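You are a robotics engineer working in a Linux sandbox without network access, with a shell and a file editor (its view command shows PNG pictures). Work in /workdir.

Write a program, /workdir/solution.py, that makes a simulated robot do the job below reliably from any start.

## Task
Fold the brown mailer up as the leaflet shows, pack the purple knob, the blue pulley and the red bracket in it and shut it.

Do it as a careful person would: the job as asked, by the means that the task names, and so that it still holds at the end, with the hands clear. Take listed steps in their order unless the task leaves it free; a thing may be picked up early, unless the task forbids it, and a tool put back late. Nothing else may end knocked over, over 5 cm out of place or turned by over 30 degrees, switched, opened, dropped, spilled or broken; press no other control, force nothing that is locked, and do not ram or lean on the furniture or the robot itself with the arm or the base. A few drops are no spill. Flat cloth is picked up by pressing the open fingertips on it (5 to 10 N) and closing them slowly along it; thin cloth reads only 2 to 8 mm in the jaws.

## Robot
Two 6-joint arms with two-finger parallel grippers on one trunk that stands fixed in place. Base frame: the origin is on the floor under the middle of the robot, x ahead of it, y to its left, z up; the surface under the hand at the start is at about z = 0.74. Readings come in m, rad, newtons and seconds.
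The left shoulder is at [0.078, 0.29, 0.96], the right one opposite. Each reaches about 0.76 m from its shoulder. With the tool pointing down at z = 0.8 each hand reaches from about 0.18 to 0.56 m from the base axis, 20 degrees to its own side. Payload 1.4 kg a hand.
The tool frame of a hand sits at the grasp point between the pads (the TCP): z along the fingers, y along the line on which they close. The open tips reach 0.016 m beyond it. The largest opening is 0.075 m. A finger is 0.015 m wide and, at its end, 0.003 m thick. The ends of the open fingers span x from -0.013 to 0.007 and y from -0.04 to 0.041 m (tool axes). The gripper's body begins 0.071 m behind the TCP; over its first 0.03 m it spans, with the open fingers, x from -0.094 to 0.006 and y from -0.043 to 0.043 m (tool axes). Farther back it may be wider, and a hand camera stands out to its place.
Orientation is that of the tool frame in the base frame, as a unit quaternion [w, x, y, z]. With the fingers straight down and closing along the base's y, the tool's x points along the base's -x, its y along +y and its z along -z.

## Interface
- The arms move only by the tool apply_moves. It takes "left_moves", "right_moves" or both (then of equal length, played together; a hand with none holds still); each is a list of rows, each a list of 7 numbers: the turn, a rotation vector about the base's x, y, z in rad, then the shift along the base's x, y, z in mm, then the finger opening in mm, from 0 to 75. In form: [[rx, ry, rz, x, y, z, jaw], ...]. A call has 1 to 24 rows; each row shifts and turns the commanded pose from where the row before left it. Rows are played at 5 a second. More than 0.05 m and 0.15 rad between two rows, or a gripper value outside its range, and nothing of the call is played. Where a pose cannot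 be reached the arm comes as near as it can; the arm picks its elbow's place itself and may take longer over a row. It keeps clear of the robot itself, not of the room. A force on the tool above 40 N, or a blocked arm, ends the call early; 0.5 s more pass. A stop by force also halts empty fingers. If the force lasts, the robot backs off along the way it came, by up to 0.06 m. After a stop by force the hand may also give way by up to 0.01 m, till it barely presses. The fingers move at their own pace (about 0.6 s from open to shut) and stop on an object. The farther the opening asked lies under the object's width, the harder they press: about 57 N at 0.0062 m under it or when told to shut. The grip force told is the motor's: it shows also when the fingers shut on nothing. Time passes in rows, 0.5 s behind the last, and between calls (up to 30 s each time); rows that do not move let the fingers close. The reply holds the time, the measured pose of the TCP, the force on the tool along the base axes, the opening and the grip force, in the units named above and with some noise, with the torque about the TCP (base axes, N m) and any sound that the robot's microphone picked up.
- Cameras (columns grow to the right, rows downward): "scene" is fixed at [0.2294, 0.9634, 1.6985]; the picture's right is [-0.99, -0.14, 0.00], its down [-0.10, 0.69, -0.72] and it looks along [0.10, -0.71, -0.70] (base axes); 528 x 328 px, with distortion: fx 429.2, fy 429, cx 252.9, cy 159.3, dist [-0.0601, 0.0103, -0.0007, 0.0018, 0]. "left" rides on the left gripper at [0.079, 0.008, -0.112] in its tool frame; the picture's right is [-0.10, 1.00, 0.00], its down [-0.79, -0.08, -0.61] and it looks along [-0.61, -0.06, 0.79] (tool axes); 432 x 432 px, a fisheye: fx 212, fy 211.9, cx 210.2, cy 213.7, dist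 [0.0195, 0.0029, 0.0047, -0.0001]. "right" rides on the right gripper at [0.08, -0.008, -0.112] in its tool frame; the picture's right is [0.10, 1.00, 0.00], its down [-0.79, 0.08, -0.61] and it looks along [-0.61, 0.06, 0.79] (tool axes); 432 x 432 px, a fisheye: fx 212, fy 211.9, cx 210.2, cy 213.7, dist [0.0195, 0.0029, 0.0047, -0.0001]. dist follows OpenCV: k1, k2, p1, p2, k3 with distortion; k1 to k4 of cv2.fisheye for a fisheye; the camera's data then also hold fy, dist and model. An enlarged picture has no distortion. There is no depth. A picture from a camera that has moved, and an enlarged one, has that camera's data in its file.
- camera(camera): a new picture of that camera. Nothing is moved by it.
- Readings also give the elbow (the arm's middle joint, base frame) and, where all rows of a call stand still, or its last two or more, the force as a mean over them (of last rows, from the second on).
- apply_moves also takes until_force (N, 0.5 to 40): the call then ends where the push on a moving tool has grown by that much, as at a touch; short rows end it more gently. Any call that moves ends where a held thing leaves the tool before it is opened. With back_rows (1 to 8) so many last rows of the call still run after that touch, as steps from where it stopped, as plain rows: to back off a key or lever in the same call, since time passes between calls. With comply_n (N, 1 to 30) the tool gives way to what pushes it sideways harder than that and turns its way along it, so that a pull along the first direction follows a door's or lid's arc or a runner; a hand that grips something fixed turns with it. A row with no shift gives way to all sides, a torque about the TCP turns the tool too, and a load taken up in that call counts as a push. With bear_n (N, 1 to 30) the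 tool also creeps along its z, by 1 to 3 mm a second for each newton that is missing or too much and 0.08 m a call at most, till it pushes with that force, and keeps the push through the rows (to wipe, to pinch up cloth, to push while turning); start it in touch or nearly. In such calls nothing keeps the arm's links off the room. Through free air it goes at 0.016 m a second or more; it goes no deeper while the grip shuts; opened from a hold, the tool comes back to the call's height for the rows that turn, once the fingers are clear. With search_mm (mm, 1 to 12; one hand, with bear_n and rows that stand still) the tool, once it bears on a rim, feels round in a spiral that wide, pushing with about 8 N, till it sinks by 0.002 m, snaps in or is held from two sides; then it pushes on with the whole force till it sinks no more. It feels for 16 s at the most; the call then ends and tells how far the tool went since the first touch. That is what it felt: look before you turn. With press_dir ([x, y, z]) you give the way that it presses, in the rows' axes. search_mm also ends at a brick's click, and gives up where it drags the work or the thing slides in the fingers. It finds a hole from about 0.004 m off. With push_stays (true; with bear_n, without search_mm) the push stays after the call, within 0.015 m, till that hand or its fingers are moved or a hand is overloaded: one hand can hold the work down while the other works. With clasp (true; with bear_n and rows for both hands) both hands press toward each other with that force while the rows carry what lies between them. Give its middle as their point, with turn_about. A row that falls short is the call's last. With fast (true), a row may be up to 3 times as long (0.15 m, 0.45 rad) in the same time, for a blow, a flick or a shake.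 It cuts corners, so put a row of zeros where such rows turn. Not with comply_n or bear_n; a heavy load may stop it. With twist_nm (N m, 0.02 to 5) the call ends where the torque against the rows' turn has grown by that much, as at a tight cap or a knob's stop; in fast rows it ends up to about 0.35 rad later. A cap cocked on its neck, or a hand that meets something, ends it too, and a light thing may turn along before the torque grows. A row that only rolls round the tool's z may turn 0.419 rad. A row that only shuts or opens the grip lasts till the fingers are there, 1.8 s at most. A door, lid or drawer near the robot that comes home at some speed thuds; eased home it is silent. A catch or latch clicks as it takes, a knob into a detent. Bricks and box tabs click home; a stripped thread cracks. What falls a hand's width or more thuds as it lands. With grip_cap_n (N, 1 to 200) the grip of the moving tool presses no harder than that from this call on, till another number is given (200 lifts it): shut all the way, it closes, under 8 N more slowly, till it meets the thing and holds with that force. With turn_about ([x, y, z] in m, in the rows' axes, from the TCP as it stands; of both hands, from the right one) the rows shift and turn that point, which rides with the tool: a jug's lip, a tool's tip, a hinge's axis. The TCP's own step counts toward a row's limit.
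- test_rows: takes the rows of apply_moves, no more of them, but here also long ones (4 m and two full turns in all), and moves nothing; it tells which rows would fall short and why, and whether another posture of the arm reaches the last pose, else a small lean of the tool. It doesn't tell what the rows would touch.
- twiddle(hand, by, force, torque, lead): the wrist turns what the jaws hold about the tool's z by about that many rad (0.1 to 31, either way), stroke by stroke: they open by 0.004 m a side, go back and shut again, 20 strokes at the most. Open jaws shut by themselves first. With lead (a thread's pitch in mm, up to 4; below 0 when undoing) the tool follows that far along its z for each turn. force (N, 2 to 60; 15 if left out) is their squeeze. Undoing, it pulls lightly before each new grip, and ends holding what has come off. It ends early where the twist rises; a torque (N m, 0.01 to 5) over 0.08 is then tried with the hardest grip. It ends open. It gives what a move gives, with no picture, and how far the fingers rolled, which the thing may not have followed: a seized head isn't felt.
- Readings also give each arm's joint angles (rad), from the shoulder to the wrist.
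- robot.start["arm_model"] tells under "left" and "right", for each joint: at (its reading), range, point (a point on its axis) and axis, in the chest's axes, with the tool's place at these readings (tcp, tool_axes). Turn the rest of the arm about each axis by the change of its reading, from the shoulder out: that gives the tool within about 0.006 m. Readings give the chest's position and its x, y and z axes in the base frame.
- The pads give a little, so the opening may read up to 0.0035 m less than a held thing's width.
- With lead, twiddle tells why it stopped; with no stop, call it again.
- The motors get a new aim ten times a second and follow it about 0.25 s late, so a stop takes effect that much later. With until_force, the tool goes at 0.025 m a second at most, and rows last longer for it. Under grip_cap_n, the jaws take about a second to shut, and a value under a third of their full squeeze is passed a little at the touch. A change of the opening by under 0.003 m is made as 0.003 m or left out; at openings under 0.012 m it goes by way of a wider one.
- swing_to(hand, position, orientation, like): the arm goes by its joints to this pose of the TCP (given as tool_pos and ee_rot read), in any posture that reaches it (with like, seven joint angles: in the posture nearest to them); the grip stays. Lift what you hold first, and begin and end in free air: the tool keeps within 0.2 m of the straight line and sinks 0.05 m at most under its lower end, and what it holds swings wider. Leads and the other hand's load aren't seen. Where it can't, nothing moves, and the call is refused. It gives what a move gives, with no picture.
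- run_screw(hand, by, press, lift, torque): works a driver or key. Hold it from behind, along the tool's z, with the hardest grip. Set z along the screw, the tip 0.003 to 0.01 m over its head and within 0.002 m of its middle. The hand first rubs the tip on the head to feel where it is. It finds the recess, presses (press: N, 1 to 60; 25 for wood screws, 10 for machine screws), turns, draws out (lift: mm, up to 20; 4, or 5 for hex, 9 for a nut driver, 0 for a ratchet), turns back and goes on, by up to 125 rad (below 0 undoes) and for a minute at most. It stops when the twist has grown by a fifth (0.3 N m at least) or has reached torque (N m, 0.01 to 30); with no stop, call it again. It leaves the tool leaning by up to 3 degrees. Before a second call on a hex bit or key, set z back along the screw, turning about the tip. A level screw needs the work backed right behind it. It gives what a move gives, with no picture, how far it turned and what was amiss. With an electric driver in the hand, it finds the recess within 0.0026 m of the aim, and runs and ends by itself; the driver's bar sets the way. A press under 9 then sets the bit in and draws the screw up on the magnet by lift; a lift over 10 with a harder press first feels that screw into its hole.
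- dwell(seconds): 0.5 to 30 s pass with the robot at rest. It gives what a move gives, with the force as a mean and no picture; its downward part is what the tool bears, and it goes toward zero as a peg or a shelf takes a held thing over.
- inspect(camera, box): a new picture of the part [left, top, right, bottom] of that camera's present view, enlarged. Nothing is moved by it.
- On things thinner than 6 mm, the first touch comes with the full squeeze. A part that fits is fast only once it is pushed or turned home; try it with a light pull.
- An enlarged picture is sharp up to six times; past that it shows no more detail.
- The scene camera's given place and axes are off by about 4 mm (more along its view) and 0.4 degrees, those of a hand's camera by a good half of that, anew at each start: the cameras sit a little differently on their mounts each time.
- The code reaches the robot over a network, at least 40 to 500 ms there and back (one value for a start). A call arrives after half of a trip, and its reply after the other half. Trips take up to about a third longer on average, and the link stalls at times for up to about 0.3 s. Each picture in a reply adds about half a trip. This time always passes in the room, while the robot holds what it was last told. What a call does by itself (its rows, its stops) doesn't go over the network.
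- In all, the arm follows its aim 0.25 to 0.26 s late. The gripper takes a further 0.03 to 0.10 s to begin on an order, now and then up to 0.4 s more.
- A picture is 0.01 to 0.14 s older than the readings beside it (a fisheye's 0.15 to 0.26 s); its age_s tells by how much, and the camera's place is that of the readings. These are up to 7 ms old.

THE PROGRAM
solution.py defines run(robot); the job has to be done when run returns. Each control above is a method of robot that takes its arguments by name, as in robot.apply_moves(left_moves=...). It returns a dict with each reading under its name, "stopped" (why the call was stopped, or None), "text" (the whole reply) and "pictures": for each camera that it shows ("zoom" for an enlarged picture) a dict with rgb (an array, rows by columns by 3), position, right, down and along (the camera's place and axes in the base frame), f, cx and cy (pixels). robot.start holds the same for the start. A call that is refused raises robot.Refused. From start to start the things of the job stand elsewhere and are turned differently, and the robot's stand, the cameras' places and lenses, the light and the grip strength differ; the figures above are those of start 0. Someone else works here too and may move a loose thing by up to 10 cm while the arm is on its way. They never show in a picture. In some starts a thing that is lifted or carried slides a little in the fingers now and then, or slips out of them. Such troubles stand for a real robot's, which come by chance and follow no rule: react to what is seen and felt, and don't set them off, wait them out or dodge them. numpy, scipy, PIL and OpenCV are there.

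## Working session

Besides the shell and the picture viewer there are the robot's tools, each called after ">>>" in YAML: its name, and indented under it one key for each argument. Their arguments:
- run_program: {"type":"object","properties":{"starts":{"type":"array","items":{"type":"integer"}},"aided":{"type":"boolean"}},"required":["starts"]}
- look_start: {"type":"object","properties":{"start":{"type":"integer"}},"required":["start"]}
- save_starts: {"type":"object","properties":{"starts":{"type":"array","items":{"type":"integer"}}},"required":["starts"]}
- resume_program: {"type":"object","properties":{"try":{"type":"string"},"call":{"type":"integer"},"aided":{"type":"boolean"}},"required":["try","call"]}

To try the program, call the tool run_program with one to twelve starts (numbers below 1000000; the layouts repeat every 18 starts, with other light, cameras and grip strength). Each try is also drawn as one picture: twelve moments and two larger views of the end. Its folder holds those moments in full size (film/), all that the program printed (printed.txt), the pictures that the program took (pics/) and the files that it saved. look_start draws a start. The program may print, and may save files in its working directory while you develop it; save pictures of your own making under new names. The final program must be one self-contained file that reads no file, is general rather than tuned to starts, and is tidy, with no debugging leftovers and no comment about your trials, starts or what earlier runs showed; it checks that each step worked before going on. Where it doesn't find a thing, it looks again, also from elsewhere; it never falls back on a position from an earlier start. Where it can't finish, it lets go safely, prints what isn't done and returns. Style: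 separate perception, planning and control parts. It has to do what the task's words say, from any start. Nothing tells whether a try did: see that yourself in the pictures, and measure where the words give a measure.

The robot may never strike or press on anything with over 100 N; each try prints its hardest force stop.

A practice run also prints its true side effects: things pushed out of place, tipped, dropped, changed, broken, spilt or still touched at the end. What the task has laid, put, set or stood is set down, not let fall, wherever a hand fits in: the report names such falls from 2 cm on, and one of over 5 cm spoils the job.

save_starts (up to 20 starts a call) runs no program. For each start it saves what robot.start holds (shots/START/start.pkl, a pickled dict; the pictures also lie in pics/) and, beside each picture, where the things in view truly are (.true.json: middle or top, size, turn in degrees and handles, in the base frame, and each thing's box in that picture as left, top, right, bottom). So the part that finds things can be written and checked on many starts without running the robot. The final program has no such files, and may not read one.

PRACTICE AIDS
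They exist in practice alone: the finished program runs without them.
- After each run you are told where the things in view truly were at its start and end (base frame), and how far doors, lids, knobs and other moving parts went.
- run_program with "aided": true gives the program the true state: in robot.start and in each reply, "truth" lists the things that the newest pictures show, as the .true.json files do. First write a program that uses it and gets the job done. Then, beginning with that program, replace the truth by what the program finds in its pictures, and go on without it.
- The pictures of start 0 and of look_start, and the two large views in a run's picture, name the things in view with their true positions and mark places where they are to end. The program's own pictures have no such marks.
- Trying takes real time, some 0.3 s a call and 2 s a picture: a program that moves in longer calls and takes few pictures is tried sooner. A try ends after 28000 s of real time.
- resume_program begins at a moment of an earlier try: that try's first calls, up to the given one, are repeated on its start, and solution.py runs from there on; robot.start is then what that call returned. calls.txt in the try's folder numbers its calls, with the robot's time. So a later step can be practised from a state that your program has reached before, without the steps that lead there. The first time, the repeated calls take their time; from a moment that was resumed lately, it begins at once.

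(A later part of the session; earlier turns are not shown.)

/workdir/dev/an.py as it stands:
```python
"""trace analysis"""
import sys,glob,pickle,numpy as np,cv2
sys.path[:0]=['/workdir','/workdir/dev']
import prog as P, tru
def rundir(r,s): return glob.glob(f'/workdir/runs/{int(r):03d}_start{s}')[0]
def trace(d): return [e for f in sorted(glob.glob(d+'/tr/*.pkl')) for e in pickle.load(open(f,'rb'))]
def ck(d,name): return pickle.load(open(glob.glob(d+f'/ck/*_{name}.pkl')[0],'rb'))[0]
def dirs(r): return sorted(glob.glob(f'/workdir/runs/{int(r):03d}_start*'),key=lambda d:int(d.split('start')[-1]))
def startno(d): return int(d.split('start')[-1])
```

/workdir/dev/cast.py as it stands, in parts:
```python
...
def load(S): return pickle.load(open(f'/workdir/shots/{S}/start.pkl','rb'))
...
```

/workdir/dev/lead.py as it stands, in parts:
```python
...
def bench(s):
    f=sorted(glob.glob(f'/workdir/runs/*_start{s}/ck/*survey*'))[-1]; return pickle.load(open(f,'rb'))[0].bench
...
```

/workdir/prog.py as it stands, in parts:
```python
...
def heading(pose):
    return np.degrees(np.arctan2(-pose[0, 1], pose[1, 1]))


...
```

```bash
cd /workdir && sed -n 260,715p src/7_steps.py
```

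```text
    def lift_flap(self):
        """The helper lifts the flap's edge off the table and lowers it onto a finger, which bends it up for good."""
        bench, hand, helper = self.bench, self.hand, self.helper
        if self.angle("outer") > 10:
            return
        before, (lifting, lifted, resting) = bench.box, self.lifting()
        under, curls = self.low(205, 5, 10), [self.curl(outer) for outer in (16, 21, 26, 30)]
        bench.move({hand: [self.low(215, 100), self.low(245, 45), self.low(238, 5)], helper: lifting}, pose=lifted.pose, **lifted.folds)
        bench.move({hand: [under]})
        bench.move({hand: curls, helper: lifting[-2::-1] + [resting]}, pose=before.pose, **{**before.folds, hand.own("outer"): 28})
        bench.move({hand: [self.curl(36, force=1), self.curl(46, force=1)]}, wait=3, **hand.own_folds(outer=46))
        bench.move({hand: [self.curl(30), self.curl(12), self.low(245, 10), self.low(250, 70)]}, **hand.own_folds(outer=18))
        bench.look_out([hand])
        if self.angle("outer") < 8:
            raise Setback(f"the {hand.name} flap stays flat")

    def raise_straight_flap(self):
        bench, hand = self.bench, self.hand
        bench.move({hand: [self.low(230, 130), self.low(245, 30), self.low(235, 5), self.low(205, 5, 10), self.curl(25)]})
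        bench.move({hand: [self.curl(outer, force=1) for outer in (40, 52, 64, 77, 90)]}, **hand.own_folds(outer=90))
        self.clicks_before_rolling = bench.driver.clicks
        bench.move({hand: [self.curl(90, 20, lean=28, force=2.5), self.curl(90, 45, lean=25, jaw=25, force=3),
                           self.curl(90, 68, lean=23, jaw=50, gap=20, force=3), self.curl(90, 90, lean=20, jaw=60, gap=10, force=3)]},
                   **hand.own_folds(top=90))

    def raise_curled_flap(self):
        """A flap that has been rolled before stays curled; the outer finger pushes it upright from the side."""
        reach = self.bench.reach(self.hand)
        upright = reach.tip((-22, 100, 34), attitude(0, -24, 35), 74, 1, (0, -3, 0), 8)
        self.bench.move({self.hand: [reach.beside(upright, (-10, 130, 60)), reach.beside(upright, (0, 110, 0)),
                                     reach.beside(upright, (0, 40, 0), 14), upright]}, wait=2, **self.hand.own_folds(outer=90))

    def roll(self):
        """Turns the inner wall down, and waits for the crease of the wall's top to lose some of its spring."""
        bench, hand, curled = self.bench, self.hand, self.clicks_before_rolling is not None
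        if curled:
            self.raise_curled_flap()
        else:
            self.raise_straight_flap()
        inward = bench.reach(hand).vector((0, -3 if curled else 0, 0))
        aims = [self.curl(90, 90, inner, lean, jaw, gap, force, 5) for inner, lean, jaw, gap, force
                in ((15, 15, 60, 3, 3), (32, 9, 50, 0, 3), (47, 3, 40, 0, 2), (62, 0, 30, 0, 1))]
        bench.move({hand: [aim.but(push=aim.push + inward) for aim in aims]}, **hand.own_folds(top=90, inner=60))
        if hand.is_caught():
            raise Setback(f"the {hand.name} inner wall does not turn down")
        bench.driver.dwell(9)

    def seat_tabs(self):
        """A hard pinch brings the tabs over their slots; as it eases they slide down into them."""
        bench, hand = self.bench, self.hand
        bench.move({hand: [self.astride(82.7, 22, 34), self.astride(82.7, 3, 34, step=6), self.astride(82.7, 3, 34, down(6))]}, wait=1)
        bench.move({hand: [self.astride(82.7, 5, 34), self.astride(87.7, 6, 20), self.astride(WALL_V, 7, 0)]}, wait=3,
                   **hand.own_folds(top=75, inner=105, front_ear=90, back_ear=90))
        pinched = hand.width
        for grip in (3.5, 2):
            bench.move({hand: [self.astride(WALL_V, 3, 0, down(6))]}, wait=4, grip=grip)
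        bench.move({hand: [self.astride(WALL_V, 5, 30)]}, wait=1, grip=bench.driver.grip)
        bench.move({hand: [self.astride(WALL_V, 73, 30)]})
        if not DOUBLE_WALL[0] < pinched < DOUBLE_WALL[1]:
            raise Setback(f"the {hand.name} inner wall did not go down: the jaws closed to {pinched:.1f} mm")

    def press_top(self, u):
        reach, turn = self.bench.reach(self.hand), attitude(-65, -18, 8)
        above = reach.tip((u - 5, 93, 82), turn)
        self.bench.move({self.hand: [above, reach.tip((u, 93, 62), turn, step=6), reach.tip((u, 93, 61), turn, push=down(19))]}, wait=5)
        self.bench.move({self.hand: [reach.tip((u, 93, 62), turn), above]})

    def lock(self):
        """Seats the tabs and presses on the wall's top, till both have clicked into their slots."""
        bench, hand = self.bench, self.hand
        for u in (-5, -5, -30, 12, -5):
            self.seat_tabs()
            self.press_top(u)
            if bench.driver.clicks >= self.clicks_before_rolling + 2:
                bench.settle(**hand.own_folds(outer=90, top=81, inner=98, front_ear=90, back_ear=90))
                return
            bench.move({hand: [self.astride(88, 72, 44)]})
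        raise Setback(f"the tabs of the {hand.name} wall did not click")


class FirstSideWall(SideWall):
    """The helper holds the front wall upright; the back wall has to stand by itself."""

    def __init__(self, bench, hand, place):
        super().__init__(bench, hand, place)
        self.grip = FrontGrip(self.helper)

    def hold_mailer(self):
        bench, helper = self.bench, self.helper
        bench.settle(lid=0)
        bench.look_out([self.hand])
        if not helper.hold:
            take_front_wall(bench, helper, FrontGrip.SPOT)
        bench.expect(front=self.grip.refit(bench.box.pose))
        front = 88 if self.angle("outer") < 10 else 90
        if not near(bench.box.pose, self.place, 12, 5):
            way = [shift(z=2) @ bench.box.pose, shift(z=2) @ self.place, self.place]
            bench.move({helper: [self.grip.aim(pose, front) for pose in way]}, pose=self.place, front=front)
            bench.look_out([self.hand])
            self.grip.refit(bench.box.pose)
        bench.move({helper: [self.grip.aim(bench.box.pose, front), self.grip.aim(bench.box.pose, front, down(12))]}, front=front)

    def lifting(self):
        """The helper's aims that lift the flap's edge, the mailer at their end and the aim that holds it down again."""
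        pose = self.bench.box.pose
        self.grip.refit(pose)
        return ([self.grip.aim(shift(z=z) @ pose, 88, step=20) for z in (0, 18, 35, 50)], Box(pose @ tilt(24), {"front": 64}),
                self.grip.aim(pose, 90, down(12)))

    def nudge_back(self, angle):
        bench, hand, reach = self.bench, self.hand, self.bench.reach(self.hand)

        def push(back, lid=0, force=0):
            return reach.pose(behind("lid", {"back": back, "lid": lid}, (195, 76), attitude(0, 0, 50)), push=(-force, 0, 0))

        first, last = push(bench.box["back"] - 9), push(77)
        bench.move({hand: [reach.tip((10, 210, 120), attitude(0, 0, 50)), reach.beside(first, (0, 90, 0)), first]})
        bench.move({hand: [push(angle - 6, 0, 1), push(angle, 3, 1.5)]}, wait=4, back=angle)
        bench.move({hand: [push(angle - 3), last, reach.beside(last, (0, 95, 0))]})

    def square_walls(self):
        """The flap clears the wing only while the back wall leans back a little, and the ear only while it leans no more."""
        angle = 85
        for _ in range(4):
            self.nudge_back(angle)
            self.bench.look_out([self.hand])
            if self.bench.box["back"] > 84.5:
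                return
            angle += min(86.5 - self.bench.box["back"], 4)
        raise Setback("the back wall does not stay up")


class SecondSideWall(SideWall):
    """The helper holds the finished wall of the other side."""

    def hold_mailer(self):
        slide_by_wall(self.bench, self.helper, self.place)

    def lifting(self):
        pose, holding = self.bench.box.pose, self.helper.aim
        hinge = transform(pose, (0, 98.3 * self.helper.side, CARD / 2))
        rolls = [turn_about(hinge, self.hand.side * pose[:3, 0], angle) for angle in (0, 3, 6, 9)]
        return [holding.eased().but(pose=roll @ holding.pose) for roll in rolls], Box(rolls[-1] @ pose), holding

    def square_walls(self):
        """The finished side holds them square."""


def take_front_wall(bench, hand, v):
    grip, pose, front = FrontGrip(hand, v), bench.box.pose, bench.box["front"]
    astride = grip.aim(pose, front, jaw=40)
    off = astride.backed_off(60, 30)
    bench.move({hand: [bench.reach(hand).beside(off, (0, 130, 40)), off, astride]})
    bench.move({hand: [astride.but(jaw=12), astride.but(jaw=0), astride.but(jaw=0), grip.aim(pose, front, down(10))]}, wait=2)
    bench.confirm_hold(hand, "front wall", ONE_CARD)


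def take_side_wall(bench, hand):
    reach, turn = bench.reach(hand), attitude(0, -28)
    astride = reach.tip((-5, WALL_V, 24), turn, 40, step=14)
    bench.move({hand: [reach.tip((-40, 110, 130), turn, 40), reach.tip((-25, WALL_V, 85), turn, 40), astride,
                       astride.but(jaw=15), reach.tip((-5, WALL_V, 24), turn)]}, wait=3)
    bench.confirm_hold(hand, "side wall", DOUBLE_WALL)


def slide_by_wall(bench, hand, place):
    """Slides the box by its finished wall on this hand's side, and keeps it pressed down there."""
    helper = bench.other(hand)
    if not hand.hold:
        bench.look_out([hand])
        take_side_wall(bench, hand)
    if helper.hold:
        bench.release(helper, 36, 60)
    start, grip = bench.box.pose, inverse(bench.box.pose) @ hand.aim.pose
    lookout = Reach(helper, start).pose(LOOKOUT, helper.aim.jaw, step=40)
    bench.move({helper: [lookout]})
    way = [shift(z=3) @ start, shift(z=3) @ place, place]
    bench.move({hand: [Aim(pose @ grip, step=16) for pose in way] + [Aim(place @ grip, push=down(10))],
                helper: [Reach(helper, place).pose(LOOKOUT, helper.aim.jaw, step=16)]}, pose=place)
    bench.look([helper])


class Porter:
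    """Moves the parts: out of the way before the folding, and into the box after it."""

    GRIP_HEIGHT = 2

    def __init__(self, bench, layout):
        self.bench, self.layout = bench, layout
        self.packed, self.carried = [], None

    def others(self, part):
        return [pose for name, pose in self.bench.parts.items() if name != part.name]

    def sight(self, part, hand, within):
        """Looks for a part round the place where it should be."""
        return find_part([self.bench.driver.picture(hand)], part, ONE_SIGHTING, self.bench.parts[part.name][:3, 3], within)

    def find_dropped(self):
        if self.carried:
            self.bench.parts[self.carried.name] = Survey(self.bench).search_part(self.carried)
            self.carried = None

    def choose_grasp(self, part, box):
        """The best grasp to which the robot finds the way clear, and that way down to where the hand looks."""
        bench, pose, refused = self.bench, self.bench.parts[part.name], []
        hand, room, place = self.layout.hand_for(pose), Room(bench.mat, self.others(part), box), pose[:3, 3]
        leans = Room.LEANS + ((-12,) if box is None else ())
        bench.come_forward(bench.other(hand))
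        for _ in range(12):
            grasp = room.best_grasp(hand, place, grips_of(part, pose), leans, refused)[0]
            way = grasp.way_from(hand.aim, place, Room.HOVER, Room.OPENING, 40) + [grasp.aim(place, 70, Room.OPENING)]
            if bench.driver.is_clear(hand, way + [grasp.aim(place, 0, Room.OPENING, step=20)]):
                return grasp, way
            refused.append(grasp)
        raise Setback(f"no hand gets at the {part.name}")

    def pick(self, part, box=None):
        """Takes the part from the table and returns the grasp."""
        bench = self.bench
        for _ in range(6):
            believed = bench.parts[part.name]
            grasp, way = self.choose_grasp(part, box)
            bench.move({grasp.hand: way}, wait=2)
            seen = self.sight(part, grasp.hand, 160)
            if seen is not None:
                bench.parts[part.name] = seen
                yaw, ahead = min(grips_of(part, seen), key=lambda grip: abs(grip[0] - grasp.yaw))
                if np.linalg.norm((seen - believed)[:3, 3]) < 15 and abs(yaw - grasp.yaw) < 20:
                    grasp = replace(grasp, yaw=yaw, ahead=ahead)
                    if self.grip(part, grasp):
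                        return grasp
            bench.move({grasp.hand: [way[-2]]})
            if seen is None:
                bench.parts[part.name] = Survey(bench).search_part(part)
        raise Setback(f"the {part.name} cannot be taken")

    def grip(self, part, grasp):
        """Tells whether the jaws hold the part; they shut lightly first, so that a miss does not fling it."""
        bench, hand, place = self.bench, grasp.hand, self.bench.parts[part.name][:3, 3]
        astride = grasp.aim(place, self.GRIP_HEIGHT, Room.OPENING, step=8)
        bench.move({hand: [grasp.aim(place, 35, Room.OPENING), astride]}, wait=1)
        bench.move({hand: [astride.but(jaw=0)]}, wait=6, grip=10)
        if not A_PART[0] < hand.width < A_PART[1]:
            bench.move({hand: [astride, astride, grasp.aim(place, 35, Room.OPENING)]})
            return False
        bench.move({hand: [hand.aim]}, wait=2)
        self.carried = part
        bench.confirm_hold(hand, part.name, A_PART)
        return True

    def set_down(self, part, grasp, place, yaw, floor=0):
        """Lowers the held part until it stands, opens the jaws a little, leaves and looks where it is."""
        bench, hand = self.bench, grasp.hand
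        height = floor + self.GRIP_HEIGHT
        bench.move({hand: [grasp.aim(place, height + 22, step=14), grasp.aim(place, height, step=6),
                           grasp.aim(place, height, push=down(4))]}, wait=1)
        opened = grasp.aim(place, height, hand.width + 9)
        hand.hold = None
        bench.move({hand: [opened.but(jaw=0), opened, opened, grasp.aim(place, 40, opened.jaw, step=12),
                           grasp.aim(place, Room.HOVER, opened.jaw)]}, wait=2)
        bench.parts[part.name] = on_table(*place[:2], yaw)
        seen = self.sight(part, hand, 80)
        if seen is not None:
            bench.parts[part.name], self.carried = seen, None

    def clear_the_way(self):
        self.find_dropped()
        for part in PARTS * 2:
            if self.layout.in_the_way(part, self.bench.parts[part.name]):
                self.put_aside(part)
                self.find_dropped()

    def put_aside(self, part):
        bench = self.bench
        grasp = self.pick(part)
        origin = bench.parts[part.name]
        spot, setting = self.layout.waiting_place(grasp, origin[:3, 3], self.others(part))
        for height in (Room(bench.mat).carrying_height(origin[:3, 3], spot), Room.HOVER):
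            lifted = grasp.aim(origin[:3, 3], height, step=14)
            way = [lifted] + setting.way_from(lifted, spot, height, step=20)
            if bench.driver.is_clear(grasp.hand, way):
                break
        bench.move({grasp.hand: way})
        self.set_down(part, setting, spot, heading(origin) + setting.yaw - grasp.yaw)

    def is_inside(self, part):
        u, v, _ = transform(inverse(self.bench.box.pose), self.bench.parts[part.name][:3, 3])
        return abs(u) < BACK_U and abs(v) < WING_V

    def pack_all(self):
        self.find_dropped()
        for part in PARTS[len(self.packed):]:
            if not self.is_inside(part):
                self.put_in(part)
                self.find_dropped()
            if not self.is_inside(part):
                raise Setback(f"the {part.name} did not land in the box")
            self.packed.append(part)

    def put_in(self, part):
        bench = self.bench
        bench.move({hand: [beside_box(hand, bench.box.pose, Room.OPENING)] for hand in bench.hands})
        grasp = self.pick(part, bench.box.pose)
        hand, helper, origin = grasp.hand, bench.other(grasp.hand), bench.parts[part.name]
        bench.move({hand: [grasp.aim(origin[:3, 3], Room.HOVER, step=14), beside_box(hand, bench.box.pose)]})
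        bench.look_out([helper])
        placing, place = packing_grasp(grasp, bench.box.pose, part.slot)
        bench.move({helper: [beside_box(helper, bench.box.pose, Room.OPENING)]})
        bench.move({hand: [placing.aim(place - 6 * bench.box.pose[:3, 0], 80, step=20)]})
        self.set_down(part, placing, place, heading(origin) + placing.yaw - grasp.yaw, CARD)
        bench.move({hand: [beside_box(hand, bench.box.pose, hand.aim.jaw)]})


class Lid:
    """Bends the tuck flap and the wings in and shuts the lid with the tuck flap held back."""

    # The lid's angle, the tuck flap's angle and the tool's lean.
    CLOSING = ((5, 104, 0), (14, 107, 0), (24, 110, -2), (36, 116, -8), (48, 121, -16), (60, 122, -24), (69, 122, -30), (76, 112, -33))

    def __init__(self, bench, hand):
        self.bench, self.hand, self.helper = bench, hand, bench.other(hand)
        self.bent = set()

    def stance(self):
        return {crease: self.bench.box[crease] for crease in ("back", "lid")}

    def hold_lid(self):
        bench, hand, reach = self.bench, self.hand, self.bench.reach(self.hand)
        turn = square_attitude(86, 0, 48)
        tool = make_pose(turn, transform(panel_pose("lid", self.stance()), [LID_U + 85, 66, CARD / 2]) - turn @ PAD_MIDDLE)
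        astride = reach.pose(tool, 50, step=20)
        off = astride.backed_off(75)
        bench.move({hand: [reach.beside(off, (-70, 40, 0)), reach.beside(off, (0, 25, 0)), astride]})
        bench.move({hand: [astride.but(jaw=12), astride.but(jaw=0), astride.but(jaw=0), reach.pose(tool, push=down(7))]}, wait=2)
        bench.confirm_hold(hand, "lid", ONE_CARD)

    def bend(self, hand, aims, **options):
        """Moves one hand while the other, which holds the box, pushes against it."""
        holder = self.bench.other(hand)
        self.bench.move({hand: aims, holder: [holder.aim.but(push=holder.aim.push + 0.8 * (hand.aim.push - aim.push)) for aim in aims]},
                        **options)

    def bend_tuck(self, hand):
        bench, reach = self.bench, self.bench.reach(hand)

        def push(angle, force=0, jaw=50, gap=0):
            folds = {**self.stance(), "tuck": angle}
            turn = square_attitude(np.interp(angle, [0, 90], [80, 74]), np.interp(angle, [0, 20, 50], [10, 8, 0]),
                                   np.interp(angle, [0, 40, 90, 130], [40, 34, 20, 18]))
            tool = behind("tuck", folds, (TUCK_U + 44, 18), turn, jaw, 1, gap)
            return reach.pose(tool, jaw, force * panel_pose("tuck", folds)[:3, 2], 12)

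        first, last = push(0, gap=14), push(70)
        bench.move({hand: [reach.beside(first, (-90, 110, 30)), reach.beside(first, (0, 110, 30)), first.but(step=25)]})
        self.bend(hand, [push(0), push(8, 4.5), push(18, 6), push(30, 6), push(44, 6), push(58, 6), push(72, 6), push(86, 5.5),
                         push(100, 5), push(114, 4.5, 44), push(126, 4, 38)], wait=4, tuck=126)
        self.bend(hand, [push(110, 2, 44), push(90, 1), last, reach.beside(last, (0, 90, 20))], tuck=67)

    def bend_wing(self, hand):
        bench, reach = self.bench, self.bench.reach(hand)

        def push(angle, force=0, jaw=60, gap=0):
            folds = {**self.stance(), "wing": angle}
            turn = square_attitude(84, np.interp(angle, [90, 150], [-2, -9]), np.interp(angle, [90, 150], [54, 56]))
            lever = np.interp(angle, [0, 18, 44, 72, 120, 138], [38, 36, 32, 30, 30, 34])
            tool = behind("wing", folds, (LID_U + 56, WING_V + lever), turn, jaw, 1, gap)
            return reach.pose(tool, jaw, force * panel_pose("wing", folds)[:3, 2], 12)

        first, last = push(0, gap=14), push(90)
        bench.move({hand: [reach.beside(first, (-10, 50, 40)), reach.beside(first, (0, 40, 20)), first.but(step=25)]})
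        self.bend(hand, [push(0), push(8, 2.8), push(18, 4), push(30, 4.2), push(44, 4.4), push(58, 4.4), push(72, 4.4), push(86, 4.2),
                         push(103, 3.8), push(120, 3.4, 50), push(138, 2, 36), push(150, 1, 26), push(160, 0, 18)],
                  wait=2, **hand.own_folds(wing=160))
        bench.driver.dwell(6)
        self.bend(hand, [push(140, 1, 34), push(115, 1, 50), last, reach.beside(last, (0, 40, 15))], **hand.own_folds(wing=94))

    def bend_in(self, hand, flap, bend, view, enough):
        """Bends a flap until a look shows that it stays in."""
        bench = self.bench
        for _ in range(3):
            bend(hand)
            bench.look_out([hand])
            if view is not LOOKOUT:
                bench.expect(**{flap: bench.box[flap]})
                bench.look_out([hand], view)
                bench.move({hand: [bench.reach(hand).pose(LOOKOUT, hand.aim.jaw, step=40)]})
            if bench.box[flap] > enough:
                self.bent.add(flap)
                return
        raise Setback(f"a flap of the lid does not stay bent on the {hand.name} side")

    def bend_flaps(self):
        """The lid can be held only beside a wing that is still flat; after that the front wall is held."""
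        bench, hand, helper = self.bench, self.hand, self.helper
        bench.look_out(bench.hands)
        if "tuck" not in self.bent:
            self.hold_lid()
            bench.look([helper])
            self.bend_in(helper, "tuck", self.bend_tuck, LOOKOUT, 48)
        for bender in (helper, hand):
            holder = bench.other(bender)
            if bender.own("wing") not in self.bent:
                if not holder.hold:
                    take_front_wall(bench, holder, 30)
                self.bend_in(bender, bender.own("wing"), self.bend_wing, PAST_WING, 84)
                bench.release(holder, 50, 75 if holder.hold.thing == "lid" else 50)
                bench.look_out(bench.hands)

    def on_lid(self, angle, force=0, jaw=62, lean=0, gap=0):
        folds = {"back": self.bench.box["back"], "lid": angle}
        tool = behind("lid", folds, (LID_U + 84, -10), square_attitude(-90, lean, 26), jaw, 1, gap)
        return self.bench.reach(self.helper).pose(tool, jaw, down(force), 8)

    def lower(self):
        """Leads the tuck flap in behind the front wall, bent no farther than it needs: its spring keeps the lid shut."""
        bench, hand = self.bench, self.helper
        reach, back, lid, tuck = bench.reach(hand), bench.box["back"], bench.box["lid"], bench.box["tuck"]

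        def cage(lid_angle, tuck_angle, lean, depth, force=0, jaw=None):
            tool, jaw = cage_pose(back, lid_angle, tuck_angle, lean, depth, jaw)
            return reach.pose(tool, jaw, down(force), 10)

        def force(lid_angle):
            """A crease that has been bent before yields lightly as far as it was bent."""
            return np.interp(lid_angle, [14, 60], [7, 3]) * (1 if lid < 8 else ramp(lid_angle, lid, 2.2 * lid))

        first = cage(lid, tuck, 0, 24, jaw=32)
        bench.move({self.hand: [bench.reach(self.hand).pose(viewing((-110, 380, 220), (20, 0, 80)), step=40)],
                    hand: [reach.beside(first, (-110, 60, 20)), reach.beside(first, (-60, 10, 35)), reach.beside(first, (0, 0, 25))]})
        closing = [cage(angle, held, lean, 30, force(angle)) for angle, held, lean in self.CLOSING if angle > min(lid + 3, 70)]
        bench.move({hand: [first, cage(lid + 2, 100, 0, 25, force(lid + 2), 32)] + closing}, wait=1, lid=72, tuck=115)
        if hand.tip_error()[2] > 12:
            bench.move({hand: [aim.eased() for aim in closing[::-1]] + [first, reach.beside(first, (0, 0, 25))]}, lid=20, tuck=85)
            self.bent -= {"wing", "wing_r"}
            raise Setback("a wing has met the top of its wall")
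        bench.move({hand: [self.on_lid(76, 3, 50, -18), self.on_lid(77, 4)]}, lid=77, tuck=100)

    def press_home(self):
        """Held shut, the lid's crease loses some of its spring."""
        bench, hand = self.bench, self.helper
        bench.move({hand: [self.on_lid(83, 5), self.on_lid(90, 6), self.on_lid(91, 14)]}, lid=91, tuck=92)
        bench.driver.dwell(15)
        bench.move({hand: [self.on_lid(91), self.on_lid(91, gap=50)]})
        bench.look_out(bench.hands)
        if bench.box["lid"] < 86:
            raise Setback("the lid does not stay shut")

    def close(self):
        lid = self.bench.box["lid"]
        if lid < 70:
            self.bend_flaps()
            self.lower()
        else:
            self.bench.move({self.helper: [self.on_lid(lid, gap=50).but(step=30), self.on_lid(lid)]})
        self.press_home()
```

```bash
cd /workdir && cat src/9_job.py && sed -n 150,269p src/2_models.py && cat dev/har.py
```

```text
# ======================================================================================
# The job
# ======================================================================================


class Job:
    """Does the steps in their order and tries a step again after a setback."""

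    ATTEMPTS = 4

    def __init__(self, robot):
        self.bench = Bench(robot)
        self.layout = self.porter = self.long_walls = self.side_walls = self.lid = None
        self.done = 0

    def steps(self):
        return [("finding the mailer and the parts", self.survey), ("making room", self.make_room),
                ("folding the back wall", self.back_wall), ("folding the front wall", self.front_wall),
                ("folding the first side", self.first_side), ("folding the second side", self.second_side),
                ("packing the parts", self.pack), ("shutting the lid", self.shut)]

    def survey(self):
        survey = Survey(self.bench)
        survey.calibrate()
        survey.find_parts()

    def plan(self):
        bench = self.bench
        self.layout = Layout(bench.hands, bench.mat, bench.box.pose)
        self.porter = Porter(bench, self.layout)
        self.long_walls = LongWalls(bench, self.layout.leader, self.layout.first)
        self.side_walls = (FirstSideWall(bench, self.layout.leader, self.layout.first),
                           SecondSideWall(bench, self.layout.follower, self.layout.second))
        self.lid = Lid(bench, self.layout.leader)

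    def make_room(self):
        bench = self.bench
        if self.porter:
            self.porter.find_dropped()
        self.plan()
        bench.move({hand: [Reach(hand, self.layout.packing).tip((-30, 230, 150), attitude(0, -20), step=40)] for hand in bench.hands})
        self.porter.clear_the_way()

    def back_wall(self):
        if self.bench.box["back"] < 25 and not near(self.bench.box.pose, self.layout.start, 25, 10):
            self.make_room()
        self.long_walls.bring_to_place()
        self.long_walls.crease_back()

    def front_wall(self):
        self.long_walls.fold_front()

    def first_side(self):
        self.side_walls[0].fold()
        self.bench.settle(front=90, back=89)
        self.bench.settled.remove("lid")

    def second_side(self):
        self.side_walls[1].fold()

    def set_straight(self):
        """Slides the box to where it is packed and shut, unless it stands there."""
        bench, hand = self.bench, self.layout.leader
        if hand.hold or not near(bench.box.pose, self.layout.packing, 25, 7):
            slide_by_wall(bench, hand, self.layout.packing)
            bench.release(hand)

    def pack(self):
        self.set_straight()
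        self.bench.look_out(self.bench.hands)
        self.porter.pack_all()

    def shut(self):
        if all(self.bench.box[flap] < 25 for flap in ("lid", "tuck", "wing", "wing_r")):
            self.set_straight()
        self.lid.close()

    def recover(self):
        """Sets down what is held, takes both hands out of the way and looks at the mailer anew."""
        try:
            self.bench.withdraw()
            if self.done:
                self.bench.take_stock()
        except (Setback, self.bench.driver.robot.Refused) as trouble:
            print(f"While recovering: {trouble}")

    def attempt(self, name, step):
        for _ in range(self.ATTEMPTS):
            try:
                step()
                return True
            except (Setback, self.bench.driver.robot.Refused) as trouble:
                print(f"While {name}: {trouble}")
                self.recover()
        return False

    def run(self):
        steps = self.steps()
        while self.done < len(steps) and self.attempt(*steps[self.done]):
            self.done += 1
        if self.done < len(steps):
            print("Not done:", "; ".join(name for name, _ in steps[self.done:]))


def run(robot):
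    Job(robot).run()
        turn, place = np.eye(3), np.zeros(3)
        points, axes = np.empty((6, 3)), np.empty((6, 3))
        for i, angle in enumerate(joints - self.reference):
            points[i], axes[i] = turn @ self.points[i] + place, turn @ self.axes[i]
            turn = turn @ rotation(self.axes[i] * angle)
            place = points[i] - turn @ self.points[i]
        return make_pose(turn, place) @ self.tool, points, axes

    def forward(self, joints):
        return self.chain(joints)[0]

    def tip_jacobian(self, joints):
        tool, points, axes = self.chain(joints)
        return np.cross(axes, transform(tool, [0, 0, TIP]) - points).T

    def solve(self, goal, joints, limits=None):
        """The joints nearest to a pose, and by how many mm and degrees they miss it.

        At a joint's limit the fingertip keeps its place and the turn gives way.
        """
        low, high = (self.limits if limits is None else limits).T
        joints = np.clip(joints, low, high)
        weights = np.array([1, 1, 1, 25, 25, 25.0])
        for _ in range(40):
            tool, points, axes = self.chain(joints)
            tip = transform(tool, [0, 0, TIP])
            jacobian = np.hstack([np.cross(axes, tip - points), axes]).T * weights[:, None]
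            error = np.r_[transform(goal, [0, 0, TIP]) - tip, turn_between(tool, goal)] * weights
            free = np.ones(6, bool)
            for _ in range(5):
                step, columns = np.zeros(6), jacobian[:, free]
                step[free] = np.linalg.solve(columns.T @ columns + 2 * np.eye(free.sum()), columns.T @ error)
                blocked = ((joints <= low) & (step < 0)) | ((joints >= high) & (step > 0))
                if not blocked.any():
                    break
                free[np.argmax(np.abs(step) * blocked)] = False
            size = np.abs(step).max()
            if size < 2e-5:
                break
            joints = np.clip(joints + step * min(1, 0.25 / size), low, high)
        return joints, np.linalg.norm(error[:3]), np.degrees(np.linalg.norm(error[3:]) / 25)


class Arm:
    """Maps joint readings to where the tool and its camera truly are.

    The errors are joint offsets, a small motion of the shoulder and one of the camera on its
    mount; they are fitted to sightings of the camera's true pose. The wrist sags under gravity.
    """

    ERROR_SPREAD = np.array([0.3, 0.3, 0.4, 4, 4, 4, 20, 20, 20, 0.6, 0.6, 1.5, 2, 2, 4, 0.3, 0.3, 0.4])
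    SAG_PER_NM = np.radians([0, 0.05, 0.05, 0.6, 1.4, 0])
    LINK_MASSES = np.array([1.4, 1.0, 0.45, 0.4, 0.75])
    LIMIT_MARGIN = np.radians([3, 3, 7, 3, 3, 3])
    OFFSET_DOUBT = np.radians([0, 0, 0, 2, 2, 2])

    def __init__(self, kinematics, given_mount):
        self.kinematics = kinematics
        self.given_mount = given_mount
        self.sightings = []
        self._set_errors(np.zeros(18))

    def _set_errors(self, errors):
        shoulder = shift(*self.kinematics.points[0])
        self.errors = errors
        self.base = shoulder @ small_motion(errors[6:12]) @ inverse(shoulder)
        self.mount = self.given_mount @ small_motion(errors[12:])

    def _sag(self, joints):
        tool, points, axes = self.kinematics.chain(joints)
        centres = np.vstack([(points[1:4] + points[2:5]) / 2, points[4], transform(tool, [-40, 0, -110])])
        levers = centres[None] - points[:, None]
        torques = (levers[..., 0] * axes[:, None, 1] - levers[..., 1] * axes[:, None, 0]) * self.LINK_MASSES * 9.81e-3
        return self.SAG_PER_NM * np.triu(torques, -1).sum(1)

    def _offsets(self, joints):
        return np.radians(self.errors[:6]) + self._sag(joints)

    def tool(self, joints):
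        return self.base @ self.kinematics.forward(joints + self._offsets(joints))

    def camera(self, joints):
        return self.tool(joints) @ self.mount

    def solve(self, goal, joints):
        """The readings at which the tool truly has this pose, and the miss in mm and degrees.

        A joint's range binds its reading and its true angle alike.
        """
        for _ in range(2):
            offsets = self._offsets(joints)
            limits = self.kinematics.limits + np.c_[np.maximum(offsets, self.OFFSET_DOUBT) + self.LIMIT_MARGIN,
                                                    np.minimum(offsets, -self.OFFSET_DOUBT) - self.LIMIT_MARGIN]
            true_joints, miss, lean = self.kinematics.solve(inverse(self.base) @ goal, joints + offsets, limits)
            joints = true_joints - offsets
        return joints, miss, lean

    def learn(self, joints, camera_pose):
        """Adds a sighting and fits the errors anew; returns each sighting's remaining miss in mm."""
        self.sightings.append((joints + self._sag(joints), camera_pose))
        return self._fit()

    def forget_worst(self):
        del self.sightings[self._fit().argmax()]
        return self._fit()

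    def _fit(self):
        def residuals(errors):
            self._set_errors(errors)
            misses = []
            for sagged, seen in self.sightings:
                tool, true = self.base @ self.kinematics.forward(sagged + np.radians(errors[:6])), seen @ inverse(self.mount)
                misses.append(np.r_[true[:3, 3] - tool[:3, 3], np.degrees(turn_between(tool, true)) / 0.2])
            return np.r_[np.ravel(misses), errors / self.ERROR_SPREAD]

        best = least_squares(residuals, self.errors, x_scale=self.ERROR_SPREAD, loss="soft_l1", f_scale=2)
        self._set_errors(best.x)
        return np.linalg.norm(best.fun[:-18].reshape(-1, 6), axis=1)


"""dev harness: runs prog.py's Job with a trace and checkpoints"""
import sys,os,pickle,time,traceback,numpy as np
sys.path[:0]=['/workdir','/workdir/dev']
import prog as P
TRACE=[]; S=dict(calls=0,t=0,chunk=0,truth=None,reply=None)
class Spy:
    def __init__(s,robot): s._r=robot; s.start=robot.start; s.Refused=robot.Refused
    def __getattr__(s,name):
        f=getattr(s._r,name)
        def call(**kw):
            S['calls']+=1; n=S['calls']
            if n<=S.get('upto',0):
                name0,kw0,r=pickle.load(open(f"{S['from']}/rec/{n:04d}.pkl",'rb'))
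                assert name0==name,(n,name0,name)
                for k in kw:
                    if k.endswith('_moves') and name=='apply_moves' and (np.shape(kw[k])!=np.shape(kw0.get(k)) or np.abs(np.subtract(kw[k],kw0[k])).max()>0.3): print('replay differs at',n,where())
                kw=kw0
                if isinstance(r,str): record(n,name,kw,r); raise s.Refused(r)
            else:
                try: r=f(**kw)
                except s.Refused as e: record(n,name,kw,str(e)); note(name,'REFUSED',e); raise
            record(n,name,kw,r)
            if 't' in r: S['t']=r['t']; S['reply']=r
            if 'truth' in r: S['truth']=r['truth']
            if name=='camera': TRACE.append(dict(kind='raw',call=S['calls'],camera=kw['camera'],data=r['pictures'][kw['camera']],truth=r.get('truth')))
            if name!='camera' and (r.get('stopped') or r.get('heard') or 'fall short' in r['text']):
                note(name,'stop',r.get('stopped'),'heard',r.get('heard'),r['text'][:400] if name=='test_rows' else '')
            return r
        return call
def record(n,name,kw,r):
    os.makedirs('rec',exist_ok=True)
    pickle.dump((name,kw,r if name=='camera' or isinstance(r,str) else {k:v for k,v in r.items() if k!='pictures'}),open(f'rec/{n:04d}.pkl','wb'))
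def where():
    f=sys._getframe(2)
    while f.f_code.co_name in('move','bend','release','look_out','look','_look','_move'): f=f.f_back
    return f'{f.f_code.co_name}:{f.f_lineno}'
def note(*a): TRACE.append(dict(kind='note',call=S['calls'],t=S['t'],text=' '.join(map(str,a))))
def snap(kind,tag,b,**kw):
    r=S['reply'] or {}
    TRACE.append(dict(kind=kind,tag=tag,call=S['calls'],t=S['t'],cpu=time.process_time(),box=(b.box.pose,dict(b.box.folds)),parts=dict(b.parts),truth=S['truth'],
        hands={h.name:dict(tool=h.tool(),aim=h.aim.pose,jaw=h.aim.jaw,push=h.aim.push,width=h.width,hold=h.hold and h.hold.thing,joints=h.joints,camera=h.arm.camera(h.joints),force=r.get(h.name+'_wrist_force')) for h in b.hands},**kw))
_move0,_look0=P.Bench.move,P.Bench.look
def _move(b,aims,*a,**k):
    tag=where()
    try: _move0(b,aims,*a,**k)
    finally: snap('move',tag,b,moved=[h.name for h in aims])
def _look(b,hands,*a,**k):
    tag=where(); guess=(b.box.pose,dict(b.box.folds))
    try: return _look0(b,hands,*a,**k)
    finally: snap('look',tag,b,guess=guess,eyes=[h.name for h in hands],fit=S.pop('fit',None))
_refit0=P.refit_box
def _refit(*a,**k):
    s=_refit0(*a,**k); f=(s.hits,s.agreement,a[2],{k:12 if k in a[4] else 5 for k in a[3]}); S['fit']=max(f,S.get('fit',f),key=lambda t:t[0]*t[1]); return s
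P.Bench.move,P.Bench.look,P.refit_box=_move,_look,_refit
def flush():
    if TRACE: os.makedirs('tr',exist_ok=True); pickle.dump(TRACE,open(f"tr/{S['calls']:04d}.pkl",'wb')); TRACE.clear()
def checkpoint(job,name):
    d=job.bench.driver; r=d.robot; d.robot=None; os.makedirs('ck',exist_ok=True)
    pickle.dump((job,S['calls']),open(f"ck/{S['calls']:04d}_{name}.pkl",'wb')); d.robot=r; flush()
def go(robot,ck=None,until=None,fix=None,attempts=None,at=None):
    """at=(RUN,START,CALL): replay from the last checkpoint before CALL with recorded replies, then go on live"""
    spy=Spy(robot)
    import glob,shutil
    if at:
        d=glob.glob(f'/workdir/runs/{at[0]:03d}_*start{at[1]}')[0]; S['from']=d; S['upto']=at[2]
        c=max(x for x in glob.glob(d+'/ck/*.pkl') if int(os.path.basename(x)[:4])<=at[2]); ck=c[len('/workdir/runs/'):]
        os.makedirs('ck',exist_ok=True); shutil.copy(c,'ck/')
    if ck:
        job,S['calls']=pickle.load(open(glob.glob(f'/workdir/runs/{ck}*')[0],'rb')); job.bench.driver.robot=spy
        if fix: fix(job)
    else: job=P.Job(spy)
    if attempts: P.Job.ATTEMPTS=attempts
    attempt0,recover0=P.Job.attempt,P.Job.recover
    class Halt(Exception): pass
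    def attempt(self,name,step):
        ok=attempt0(self,name,step); note('STEP',name,ok); snap('step',name,self.bench)
        if ok:
            self.done+=1; checkpoint(self,step.__name__); self.done-=1
        if step.__name__==until: raise Halt
        return ok
    def recover(self):
        note('SETBACK',repr(sys.exc_info()[1])); flush(); return recover0(self)
    P.Job.attempt,P.Job.recover=attempt,recover
    try: job.run()
    except Halt: pass
    except Exception: note('CRASH',traceback.format_exc()); print(traceback.format_exc()[-500:])
    finally: flush(); print('t',S['t'],'calls',S['calls'],'cpu',round(time.process_time()))
```

```bash
cd /workdir && cat dev/rec.py dev/pt.py && python3 dev/rec.py 81 400620 86 109 | cut -c1-330; sed -n 120,150p src/2_models.py
```

```text
import sys,pickle,glob,numpy as np
r,s,a,b=map(int,sys.argv[1:5]); d=glob.glob(f'/workdir/runs/{r:03d}_*start{s}')[0]
for n in range(a,b+1):
    name,kw,rep=pickle.load(open(f'{d}/rec/{n:04d}.pkl','rb'))
    if name in('test_rows','camera'): continue
    if isinstance(rep,str): print(n,name,'REFUSED',rep); continue
    o={k:v for k,v in kw.items() if not k.endswith('_moves')}
    print(n,name[:5],o if name!='swing_to' else '',' | '.join(f"{h[0]} jaw{kw[h+'_moves'][-1][6] if h+'_moves' in kw else -1:.1f} w{1000*rep[h+'_grip_width']:.1f} g{rep[h+'_grip_force']:.1f} F{np.round(rep[h+'_wrist_force']).astype(int)}" for h in('left','right')),rep.get('stopped') or '',rep.get('heard') or '')
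"""print a trace: pt.py RUN START [from_call] [to_call] [creases,comma]"""
import sys,numpy as np
sys.path.insert(0,'/workdir/dev')
import an,tru; P=an.P
SHORT={'front':'F','back':'B','lid':'L','tuck':'T','wing':'w','wing_r':'wR','outer':'o','outer_r':'oR','top':'t','top_r':'tR','inner':'i','inner_r':'iR','front_ear':'fe','front_ear_r':'feR','back_ear':'be','back_ear_r':'beR'}
def truths(d,tr=None):
    """yield (entry, merged truth, true box)"""
    merged={}
    for e in (tr or an.trace(d)):
        tb=None
        if e.get('truth'):
            fresh={t['name']:t for t in e['truth']}; merged={**merged,**fresh}
            if e['kind']!='raw' and 'brown mailer' in merged:
                try: tb=tru.true_box(P,merged,fresh)
                except Exception as x: tb=None
        yield e,merged,tb
def show(d,a=0,b=9999,only=None):
    last={}
    for e,m,tb in truths(d):
        if not a<=e['call']<=b: continue
        if e['kind']=='note': print('   #',e['call'],e['text'][:230]); continue
        if e['kind']=='raw': continue
        bel=P.Box(*e['box']); s=f"{e['call']} {e['t']:.0f}s {'LOOK ' if e['kind']=='look' else ''}{e['tag']}"
        if tb is not None:
            s+=f" T({tb.pose[0,3]:.0f},{tb.pose[1,3]:.0f},{P.heading(tb.pose):.0f}) d[{tru.fmt(tru.diff(P,tb,bel))}]"
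            for k in SHORT:
                v=tb[k]
                if (only and SHORT[k] in only) or abs(v-last.get(k,0))>2.5 or (e['kind']=='look' and abs(v-bel[k])>5):
                    s+=f" {SHORT[k]}{v:.0f}"+(f"/{bel[k]:.0f}" if abs(v-bel[k])>3 else ''); last[k]=v
        if e['kind']=='look' and e['fit']: s+=f" fit {e['fit'][0]} {e['fit'][1]:.2f}"
        if e['kind']=='move':
            for n,h in e['hands'].items():
                if n in e['moved'] or h['hold']:
                    er=P.transform(h['tool'],[0,0,16])-P.transform(h['aim'],[0,0,16]); rot=np.degrees(np.linalg.norm(P.turn_between(h['tool'],h['aim'])))
                    s+=f" |{n[0].upper()} e{tru.fmt(bel.pose[:3,:3].T@er)} r{rot:.0f} w{h['width']:.1f}"
        print(s)
if __name__=='__main__':
    A=sys.argv; show(an.rundir(A[1],A[2]),int(A[3]) if len(A)>3 else 0,int(A[4]) if len(A)>4 else 9999,A[5].split(',') if len(A)>5 else None)
86 apply {} l jaw0.0 w0.0 g43.5 F[-1  2 15] | r jaw0.0 w2.2 g56.4 F[ 8 -2 -2]  
87 dwell {'seconds': 8} l jaw-1.0 w0.0 g43.4 F[-1  2 16] | r jaw-1.0 w2.2 g56.5 F[ 8 -1 -1]  
89 apply {} l jaw0.0 w0.0 g43.8 F[-2  1 15] | r jaw0.0 w2.2 g56.9 F[ 7 -2  1]  
91 apply {} l jaw0.0 w0.0 g43.7 F[-1  0 -3] | r jaw0.0 w1.9 g56.7 F[3 0 0]  
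98 apply {} l jaw30.0 w29.8 g0.2 F[ 0 -1 -2] | r jaw0.0 w1.9 g57.1 F[ 1 -1 -1]  
100 apply {} l jaw30.0 w29.8 g0.1 F[-1 -1 -1] | r jaw30.0 w30.0 g0.1 F[ 6 -2  0]  
102 apply {} l jaw30.0 w29.8 g0.1 F[-1 -1 -2] | r jaw30.0 w30.0 g0.0 F[3 0 1]  
104 apply {} l jaw30.0 w29.8 g0.0 F[ 0 -1  0] | r jaw30.0 w30.0 g0.1 F[-2  0 -1]  
109 apply {} l jaw30.0 w29.8 g0.0 F[ 1 -1  1] | r jaw0.0 w44.2 g0.0 F[0 0 3]  
    """Points of the finger on the tool's +y side (1), its -y side (-1) or of both (0)."""
    points = FINGER + [0, jaw / 2, 0]
    return np.concatenate([points * [1, side, 1] for side in ((finger,) if finger else (1, -1))])


def hand_points(jaw):
    """Points on the fingers, the gripper's body, the wrist and the camera in tool axes."""
    half = max(46, 36 + jaw / 2)
    body = prism(itertools.product((-96, -60, -26, 8), (-half, 0, half)), -96, -61)
    wrist = np.vstack([disc(32, low, low + 35)[::3] for low in (-145, -200)]) + [-44, 0, 0]
    camera = prism(itertools.product((66, 98), (-24, 24)), -138, -100)
    return np.vstack([finger_points(jaw)[::7], body, wrist, camera])


class Kinematics:
    """The six working joints of one arm, as its readings give them."""

    JOINTS = [0, 1, 3, 4, 5, 6]
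    STRAIGHTEST_ELBOW = np.radians(26)

    def __init__(self, model, chest):
        self.reference = np.array(model["at"])[self.JOINTS]
        self.limits = np.array(model["range"])[self.JOINTS]
        self.limits[2, 0] = self.STRAIGHTEST_ELBOW
        self.points = 1000 * np.array(model["point"])[self.JOINTS] + chest
        self.axes = unit(np.array(model["axis"])[self.JOINTS])
        self.tool = make_pose(nearest_rotation(np.array(model["tool_axes"]).T), 1000 * np.array(model["tcp"]) + chest)

    def chain(self, joints):
        """The tool's pose, a point on each joint's axis and the axes."""
        turn, place = np.eye(3), np.zeros(3)
```

```bash
cd /workdir && cat > dev/t12.py <<'E'
import sys,pickle,glob,numpy as np
sys.path[:0]=['/workdir','/workdir/dev']
import prog as P
np.set_printoptions(precision=1,suppress=True,linewidth=200)
r,s,a,b=map(int,sys.argv[1:5]); d=glob.glob(f'/workdir/runs/{r:03d}_*start{s}')[0]
for n in range(a,b+1):
    name,kw,rep=pickle.load(open(f'{d}/rec/{n:04d}.pkl','rb'))
    if name=='test_rows':
        if 'fall short' in rep['text']:
            print(n,'TEST',rep['text'][:300])
            if len(sys.argv)>5:
                for row in kw['right_moves']: print('     ',np.round(row,2))
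    elif name=='apply_moves':
        print(n,name,len(kw.get('right_moves',[])),np.degrees(rep['right_joint angles']),np.array(rep['right_tool_pos'])*1000, rep['stopped'], rep['text'][:200] if 'short' in rep['text'] else '')
ck=sorted(glob.glob(d+'/ck/*'))
job,_=pickle.load(open(ck[1],'rb'))
print(np.degrees(job.bench.hands[1].kinematics.limits))
print(job.layout.start[:3,3],P.heading(job.layout.start),job.layout.first[:3,3],P.heading(job.layout.first),job.layout.leader.name)
print(job.bench.hands[1].arm.errors)
E
python3 dev/t12.py 81 400620 80 112; python3 dev/t12.py 81 400620 92 92 x;  python3 dev/t12.py 81 400620 107 108 x
```

```text
80 apply_moves 3 [16.5 83.4  0.  36.6 28.8 33.  18.1] [562.7   2.6 767.1] None 
82 apply_moves 24 [16.5 83.4  0.  36.4 28.8 32.9 18.1] [563.2   2.7 768.2] None 
84 apply_moves 2 [16.5 83.4  0.  36.4 28.8 32.9 18.1] [563.4   2.7 768.5] None 
86 apply_moves 19 [  13.3   55.7    0.    59.8   77.7   31.8 -104.4] [470.8 -80.5 862. ] None 
89 apply_moves 11 [ 12.   79.5   0.   30.9  69.2   8.1 -55.3] [521.7 -38.7 845.5] None 
91 apply_moves 8 [ 12.   79.5   0.   31.   69.2   7.4 -54.8] [521.1 -38.1 847.2] None 
92 TEST right hand would fall short: row 2, 3 (row 2: the arm can't take that pose from this posture; short by 0.008 m and 0.087 rad; another posture of the arm reaches the last pose)
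93 TEST right hand would fall short: row 2, 3 (row 2: the arm can't take that pose from this posture; short by 0.008 m and 0.087 rad; another posture of the arm reaches the last pose)
94 TEST right hand would fall short: row 2, 3 (row 2: the arm can't take that pose from this posture; short by 0.008 m and 0.087 rad; another posture of the arm reaches the last pose)
95 TEST right hand would fall short: row 2, 3 (row 2: the arm can't take that pose from this posture; short by 0.008 m and 0.087 rad; another posture of the arm reaches the last pose)
96 TEST right hand would fall short: row 2, 3 (row 2: the arm can't take that pose from this posture; short by 0.008 m and 0.087 rad; another posture of the arm reaches the last pose)
98 apply_moves 7 [ 12.   79.5   0.   31.   69.2   7.3 -54.8] [520.9 -38.1 847.2] None 
100 apply_moves 7 [  3.5  78.    0.   33.8  79.3   6.5 -66.7] [ 534.2 -110.   851.9] None 
102 apply_moves 20 [  4.   -4.7   0.  127.5  29.4  89.1   2.4] [ 368.5 -273.9  907.6] None 
104 apply_moves 12 [ 13.3 -15.4   0.  124.2  36.7  50.5 -39.1] [ 329.8 -149.2  991.6] None 
107 TEST right hand would fall short: row 10 (row 10: the arm can't take that pose from this posture; short by 0.02 m and 0.122 rad; another posture of the arm reaches the last pose)
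109 apply_moves 23 [  1.7  49.1   0.  100.2 -40.    5.5  23.4] [ 506.4 -119.7  891. ] None t: 165.3
left_tool_pos: [0.3046, 0.1198, 1.0022]
left_ee_rot: [0.395, 0.448, 0.777, -0.198]
left_wrist_force: [0.6, -1.1, 0.7]
left_moment: [0.07, 0.05, 0.0]
left_grip_width: 0.0298
left_grip_force: 0
110 TEST right hand would fall short: row 7 (row 7: joint 5 at its end (1 is at the shoulder); short by 0.008 m and 0.0 rad; another posture of the arm reaches the last pose)
111 TEST right hand would fall short: row 7 (row 7: joint 5 at its end (1 is at the shoulder); short by 0.018 m and 0.017 rad; another posture of the arm reaches the last pose)
112 TEST right hand would fall short: row 7 (row 7: joint 5 at its end (1 is at the shoulder); short by 0.008 m and 0.0 rad; another posture of the arm reaches the last pose)
[[-148.  173.]
 [ -88.  118.]
 [  26.  175.]
 [ -88.   88.]
 [   2.  178.]
 [-118.  118.]]
[358.9   0.3 740. ] 36.594072748732884 [395.  40. 740.] -0.0 right
[ 0.  -0.   0.1 -0.2  0.7 -2.8  5.6 10.5 -4.7  0.2 -1.2  0.5  2.9  2.8  3.7  0.   0.1 -0.2]
92 TEST right hand would fall short: row 2, 3 (row 2: the arm can't take that pose from this posture; short by 0.008 m and 0.087 rad; another posture of the arm reaches the last pose)
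      [ -0.    0.   -0.    4.1 -11.5   9.4   0. ]
      [ 0.  -0.  -0.1 -1.6 -9.6 -3.5  0. ]
      [ 0.   0.  -0.1  0.1 -8.5 -0.9  0. ]
      [-0.   0.  -0.1 -0.3 -8.2 -0.2  0. ]
      [ 0.   0.  -0.1 -3.5 -6.4 -0.1  0. ]
      [ 0.   0.  -0.1 -3.5 -6.4 -0.   0. ]
      [ 0.   0.  -0.1 -3.5 -6.4  0.   0. ]
      [ 0.   0.  -0.1 -4.2 -3.1 -2.9  0. ]
      [-0.   0.   0.  -0.   0.5 -0.9  0. ]
      [-0.   0.   0.  -0.   0.4 -0.7  0. ]
[[-148.  173.]
 [ -88.  118.]
 [  26.  175.]
 [ -88.   88.]
 [   2.  178.]
 [-118.  118.]]
[358.9   0.3 740. ] 36.594072748732884 [395.  40. 740.] -0.0 right
[ 0.  -0.   0.1 -0.2  0.7 -2.8  5.6 10.5 -4.7  0.2 -1.2  0.5  2.9  2.8  3.7  0.   0.1 -0.2]
107 TEST right hand would fall short: row 10 (row 10: the arm can't take that pose from this posture; short by 0.02 m and 0.122 rad; another posture of the arm reaches the last pose)
      [ 0.1  0.   0.  24.9  1.  -9.1 31.4]
      [  0.1   0.1   0.   18.7   2.9 -11.2  32.8]
      [  0.1   0.1   0.   18.1   3.  -11.1  34.2]
      [  0.1   0.1   0.   18.6   2.8 -11.2  35.6]
      [  0.1   0.1   0.   18.6   2.8 -11.1  37. ]
      [  0.1   0.1   0.   18.5   2.8 -11.1  38.4]
      [  0.1   0.1   0.   18.4   2.8 -11.   39.8]
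      [  0.1   0.1   0.   18.3   2.7 -11.   41.2]
      [  0.    0.1  -0.   10.3   3.4 -16.9  42.6]
      [  0.1   0.1  -0.1  19.    2.  -15.1  44. ]
      [  0.   -0.    0.    7.9  16.7 -11.2  44. ]
      [  0.    0.    0.    4.2  11.  -16.8  44. ]
      [  0.    0.    0.    4.3  11.  -16.8  44. ]
      [-0.  -0.   0.   0.5 13.7 -0.8 44. ]
      [ 0.  -0.  -0.   3.4 14.4 13.7 44. ]
      [ 0.  -0.   0.   0.3 14.   1.4 44. ]
      [ 0.   0.   0.  -0.6 13.8 -0.6 44. ]
      [-0.   0.   0.  -0.7 -0.8 -1.6 27. ]
      [-0.   0.   0.  -0.6 -0.6 -1.3 10. ]
      [-0.   0.   0.  -0.5 -0.5 -1.1  0. ]
      [-0.   0.   0.  -0.4 -0.4 -0.8  0. ]
      [-0.   0.   0.  -0.3 -0.3 -0.7  0. ]
      [-0.   0.   0.  -0.2 -0.3 -0.5  0. ]
[[-148.  173.]
 [ -88.  118.]
 [  26.  175.]
 [ -88.   88.]
 [   2.  178.]
 [-118.  118.]]
[358.9   0.3 740. ] 36.594072748732884 [395.  40. 740.] -0.0 right
[ 0.  -0.   0.1 -0.2  0.7 -2.8  5.6 10.5 -4.7  0.2 -1.2  0.5  2.9  2.8  3.7  0.   0.1 -0.2]
```

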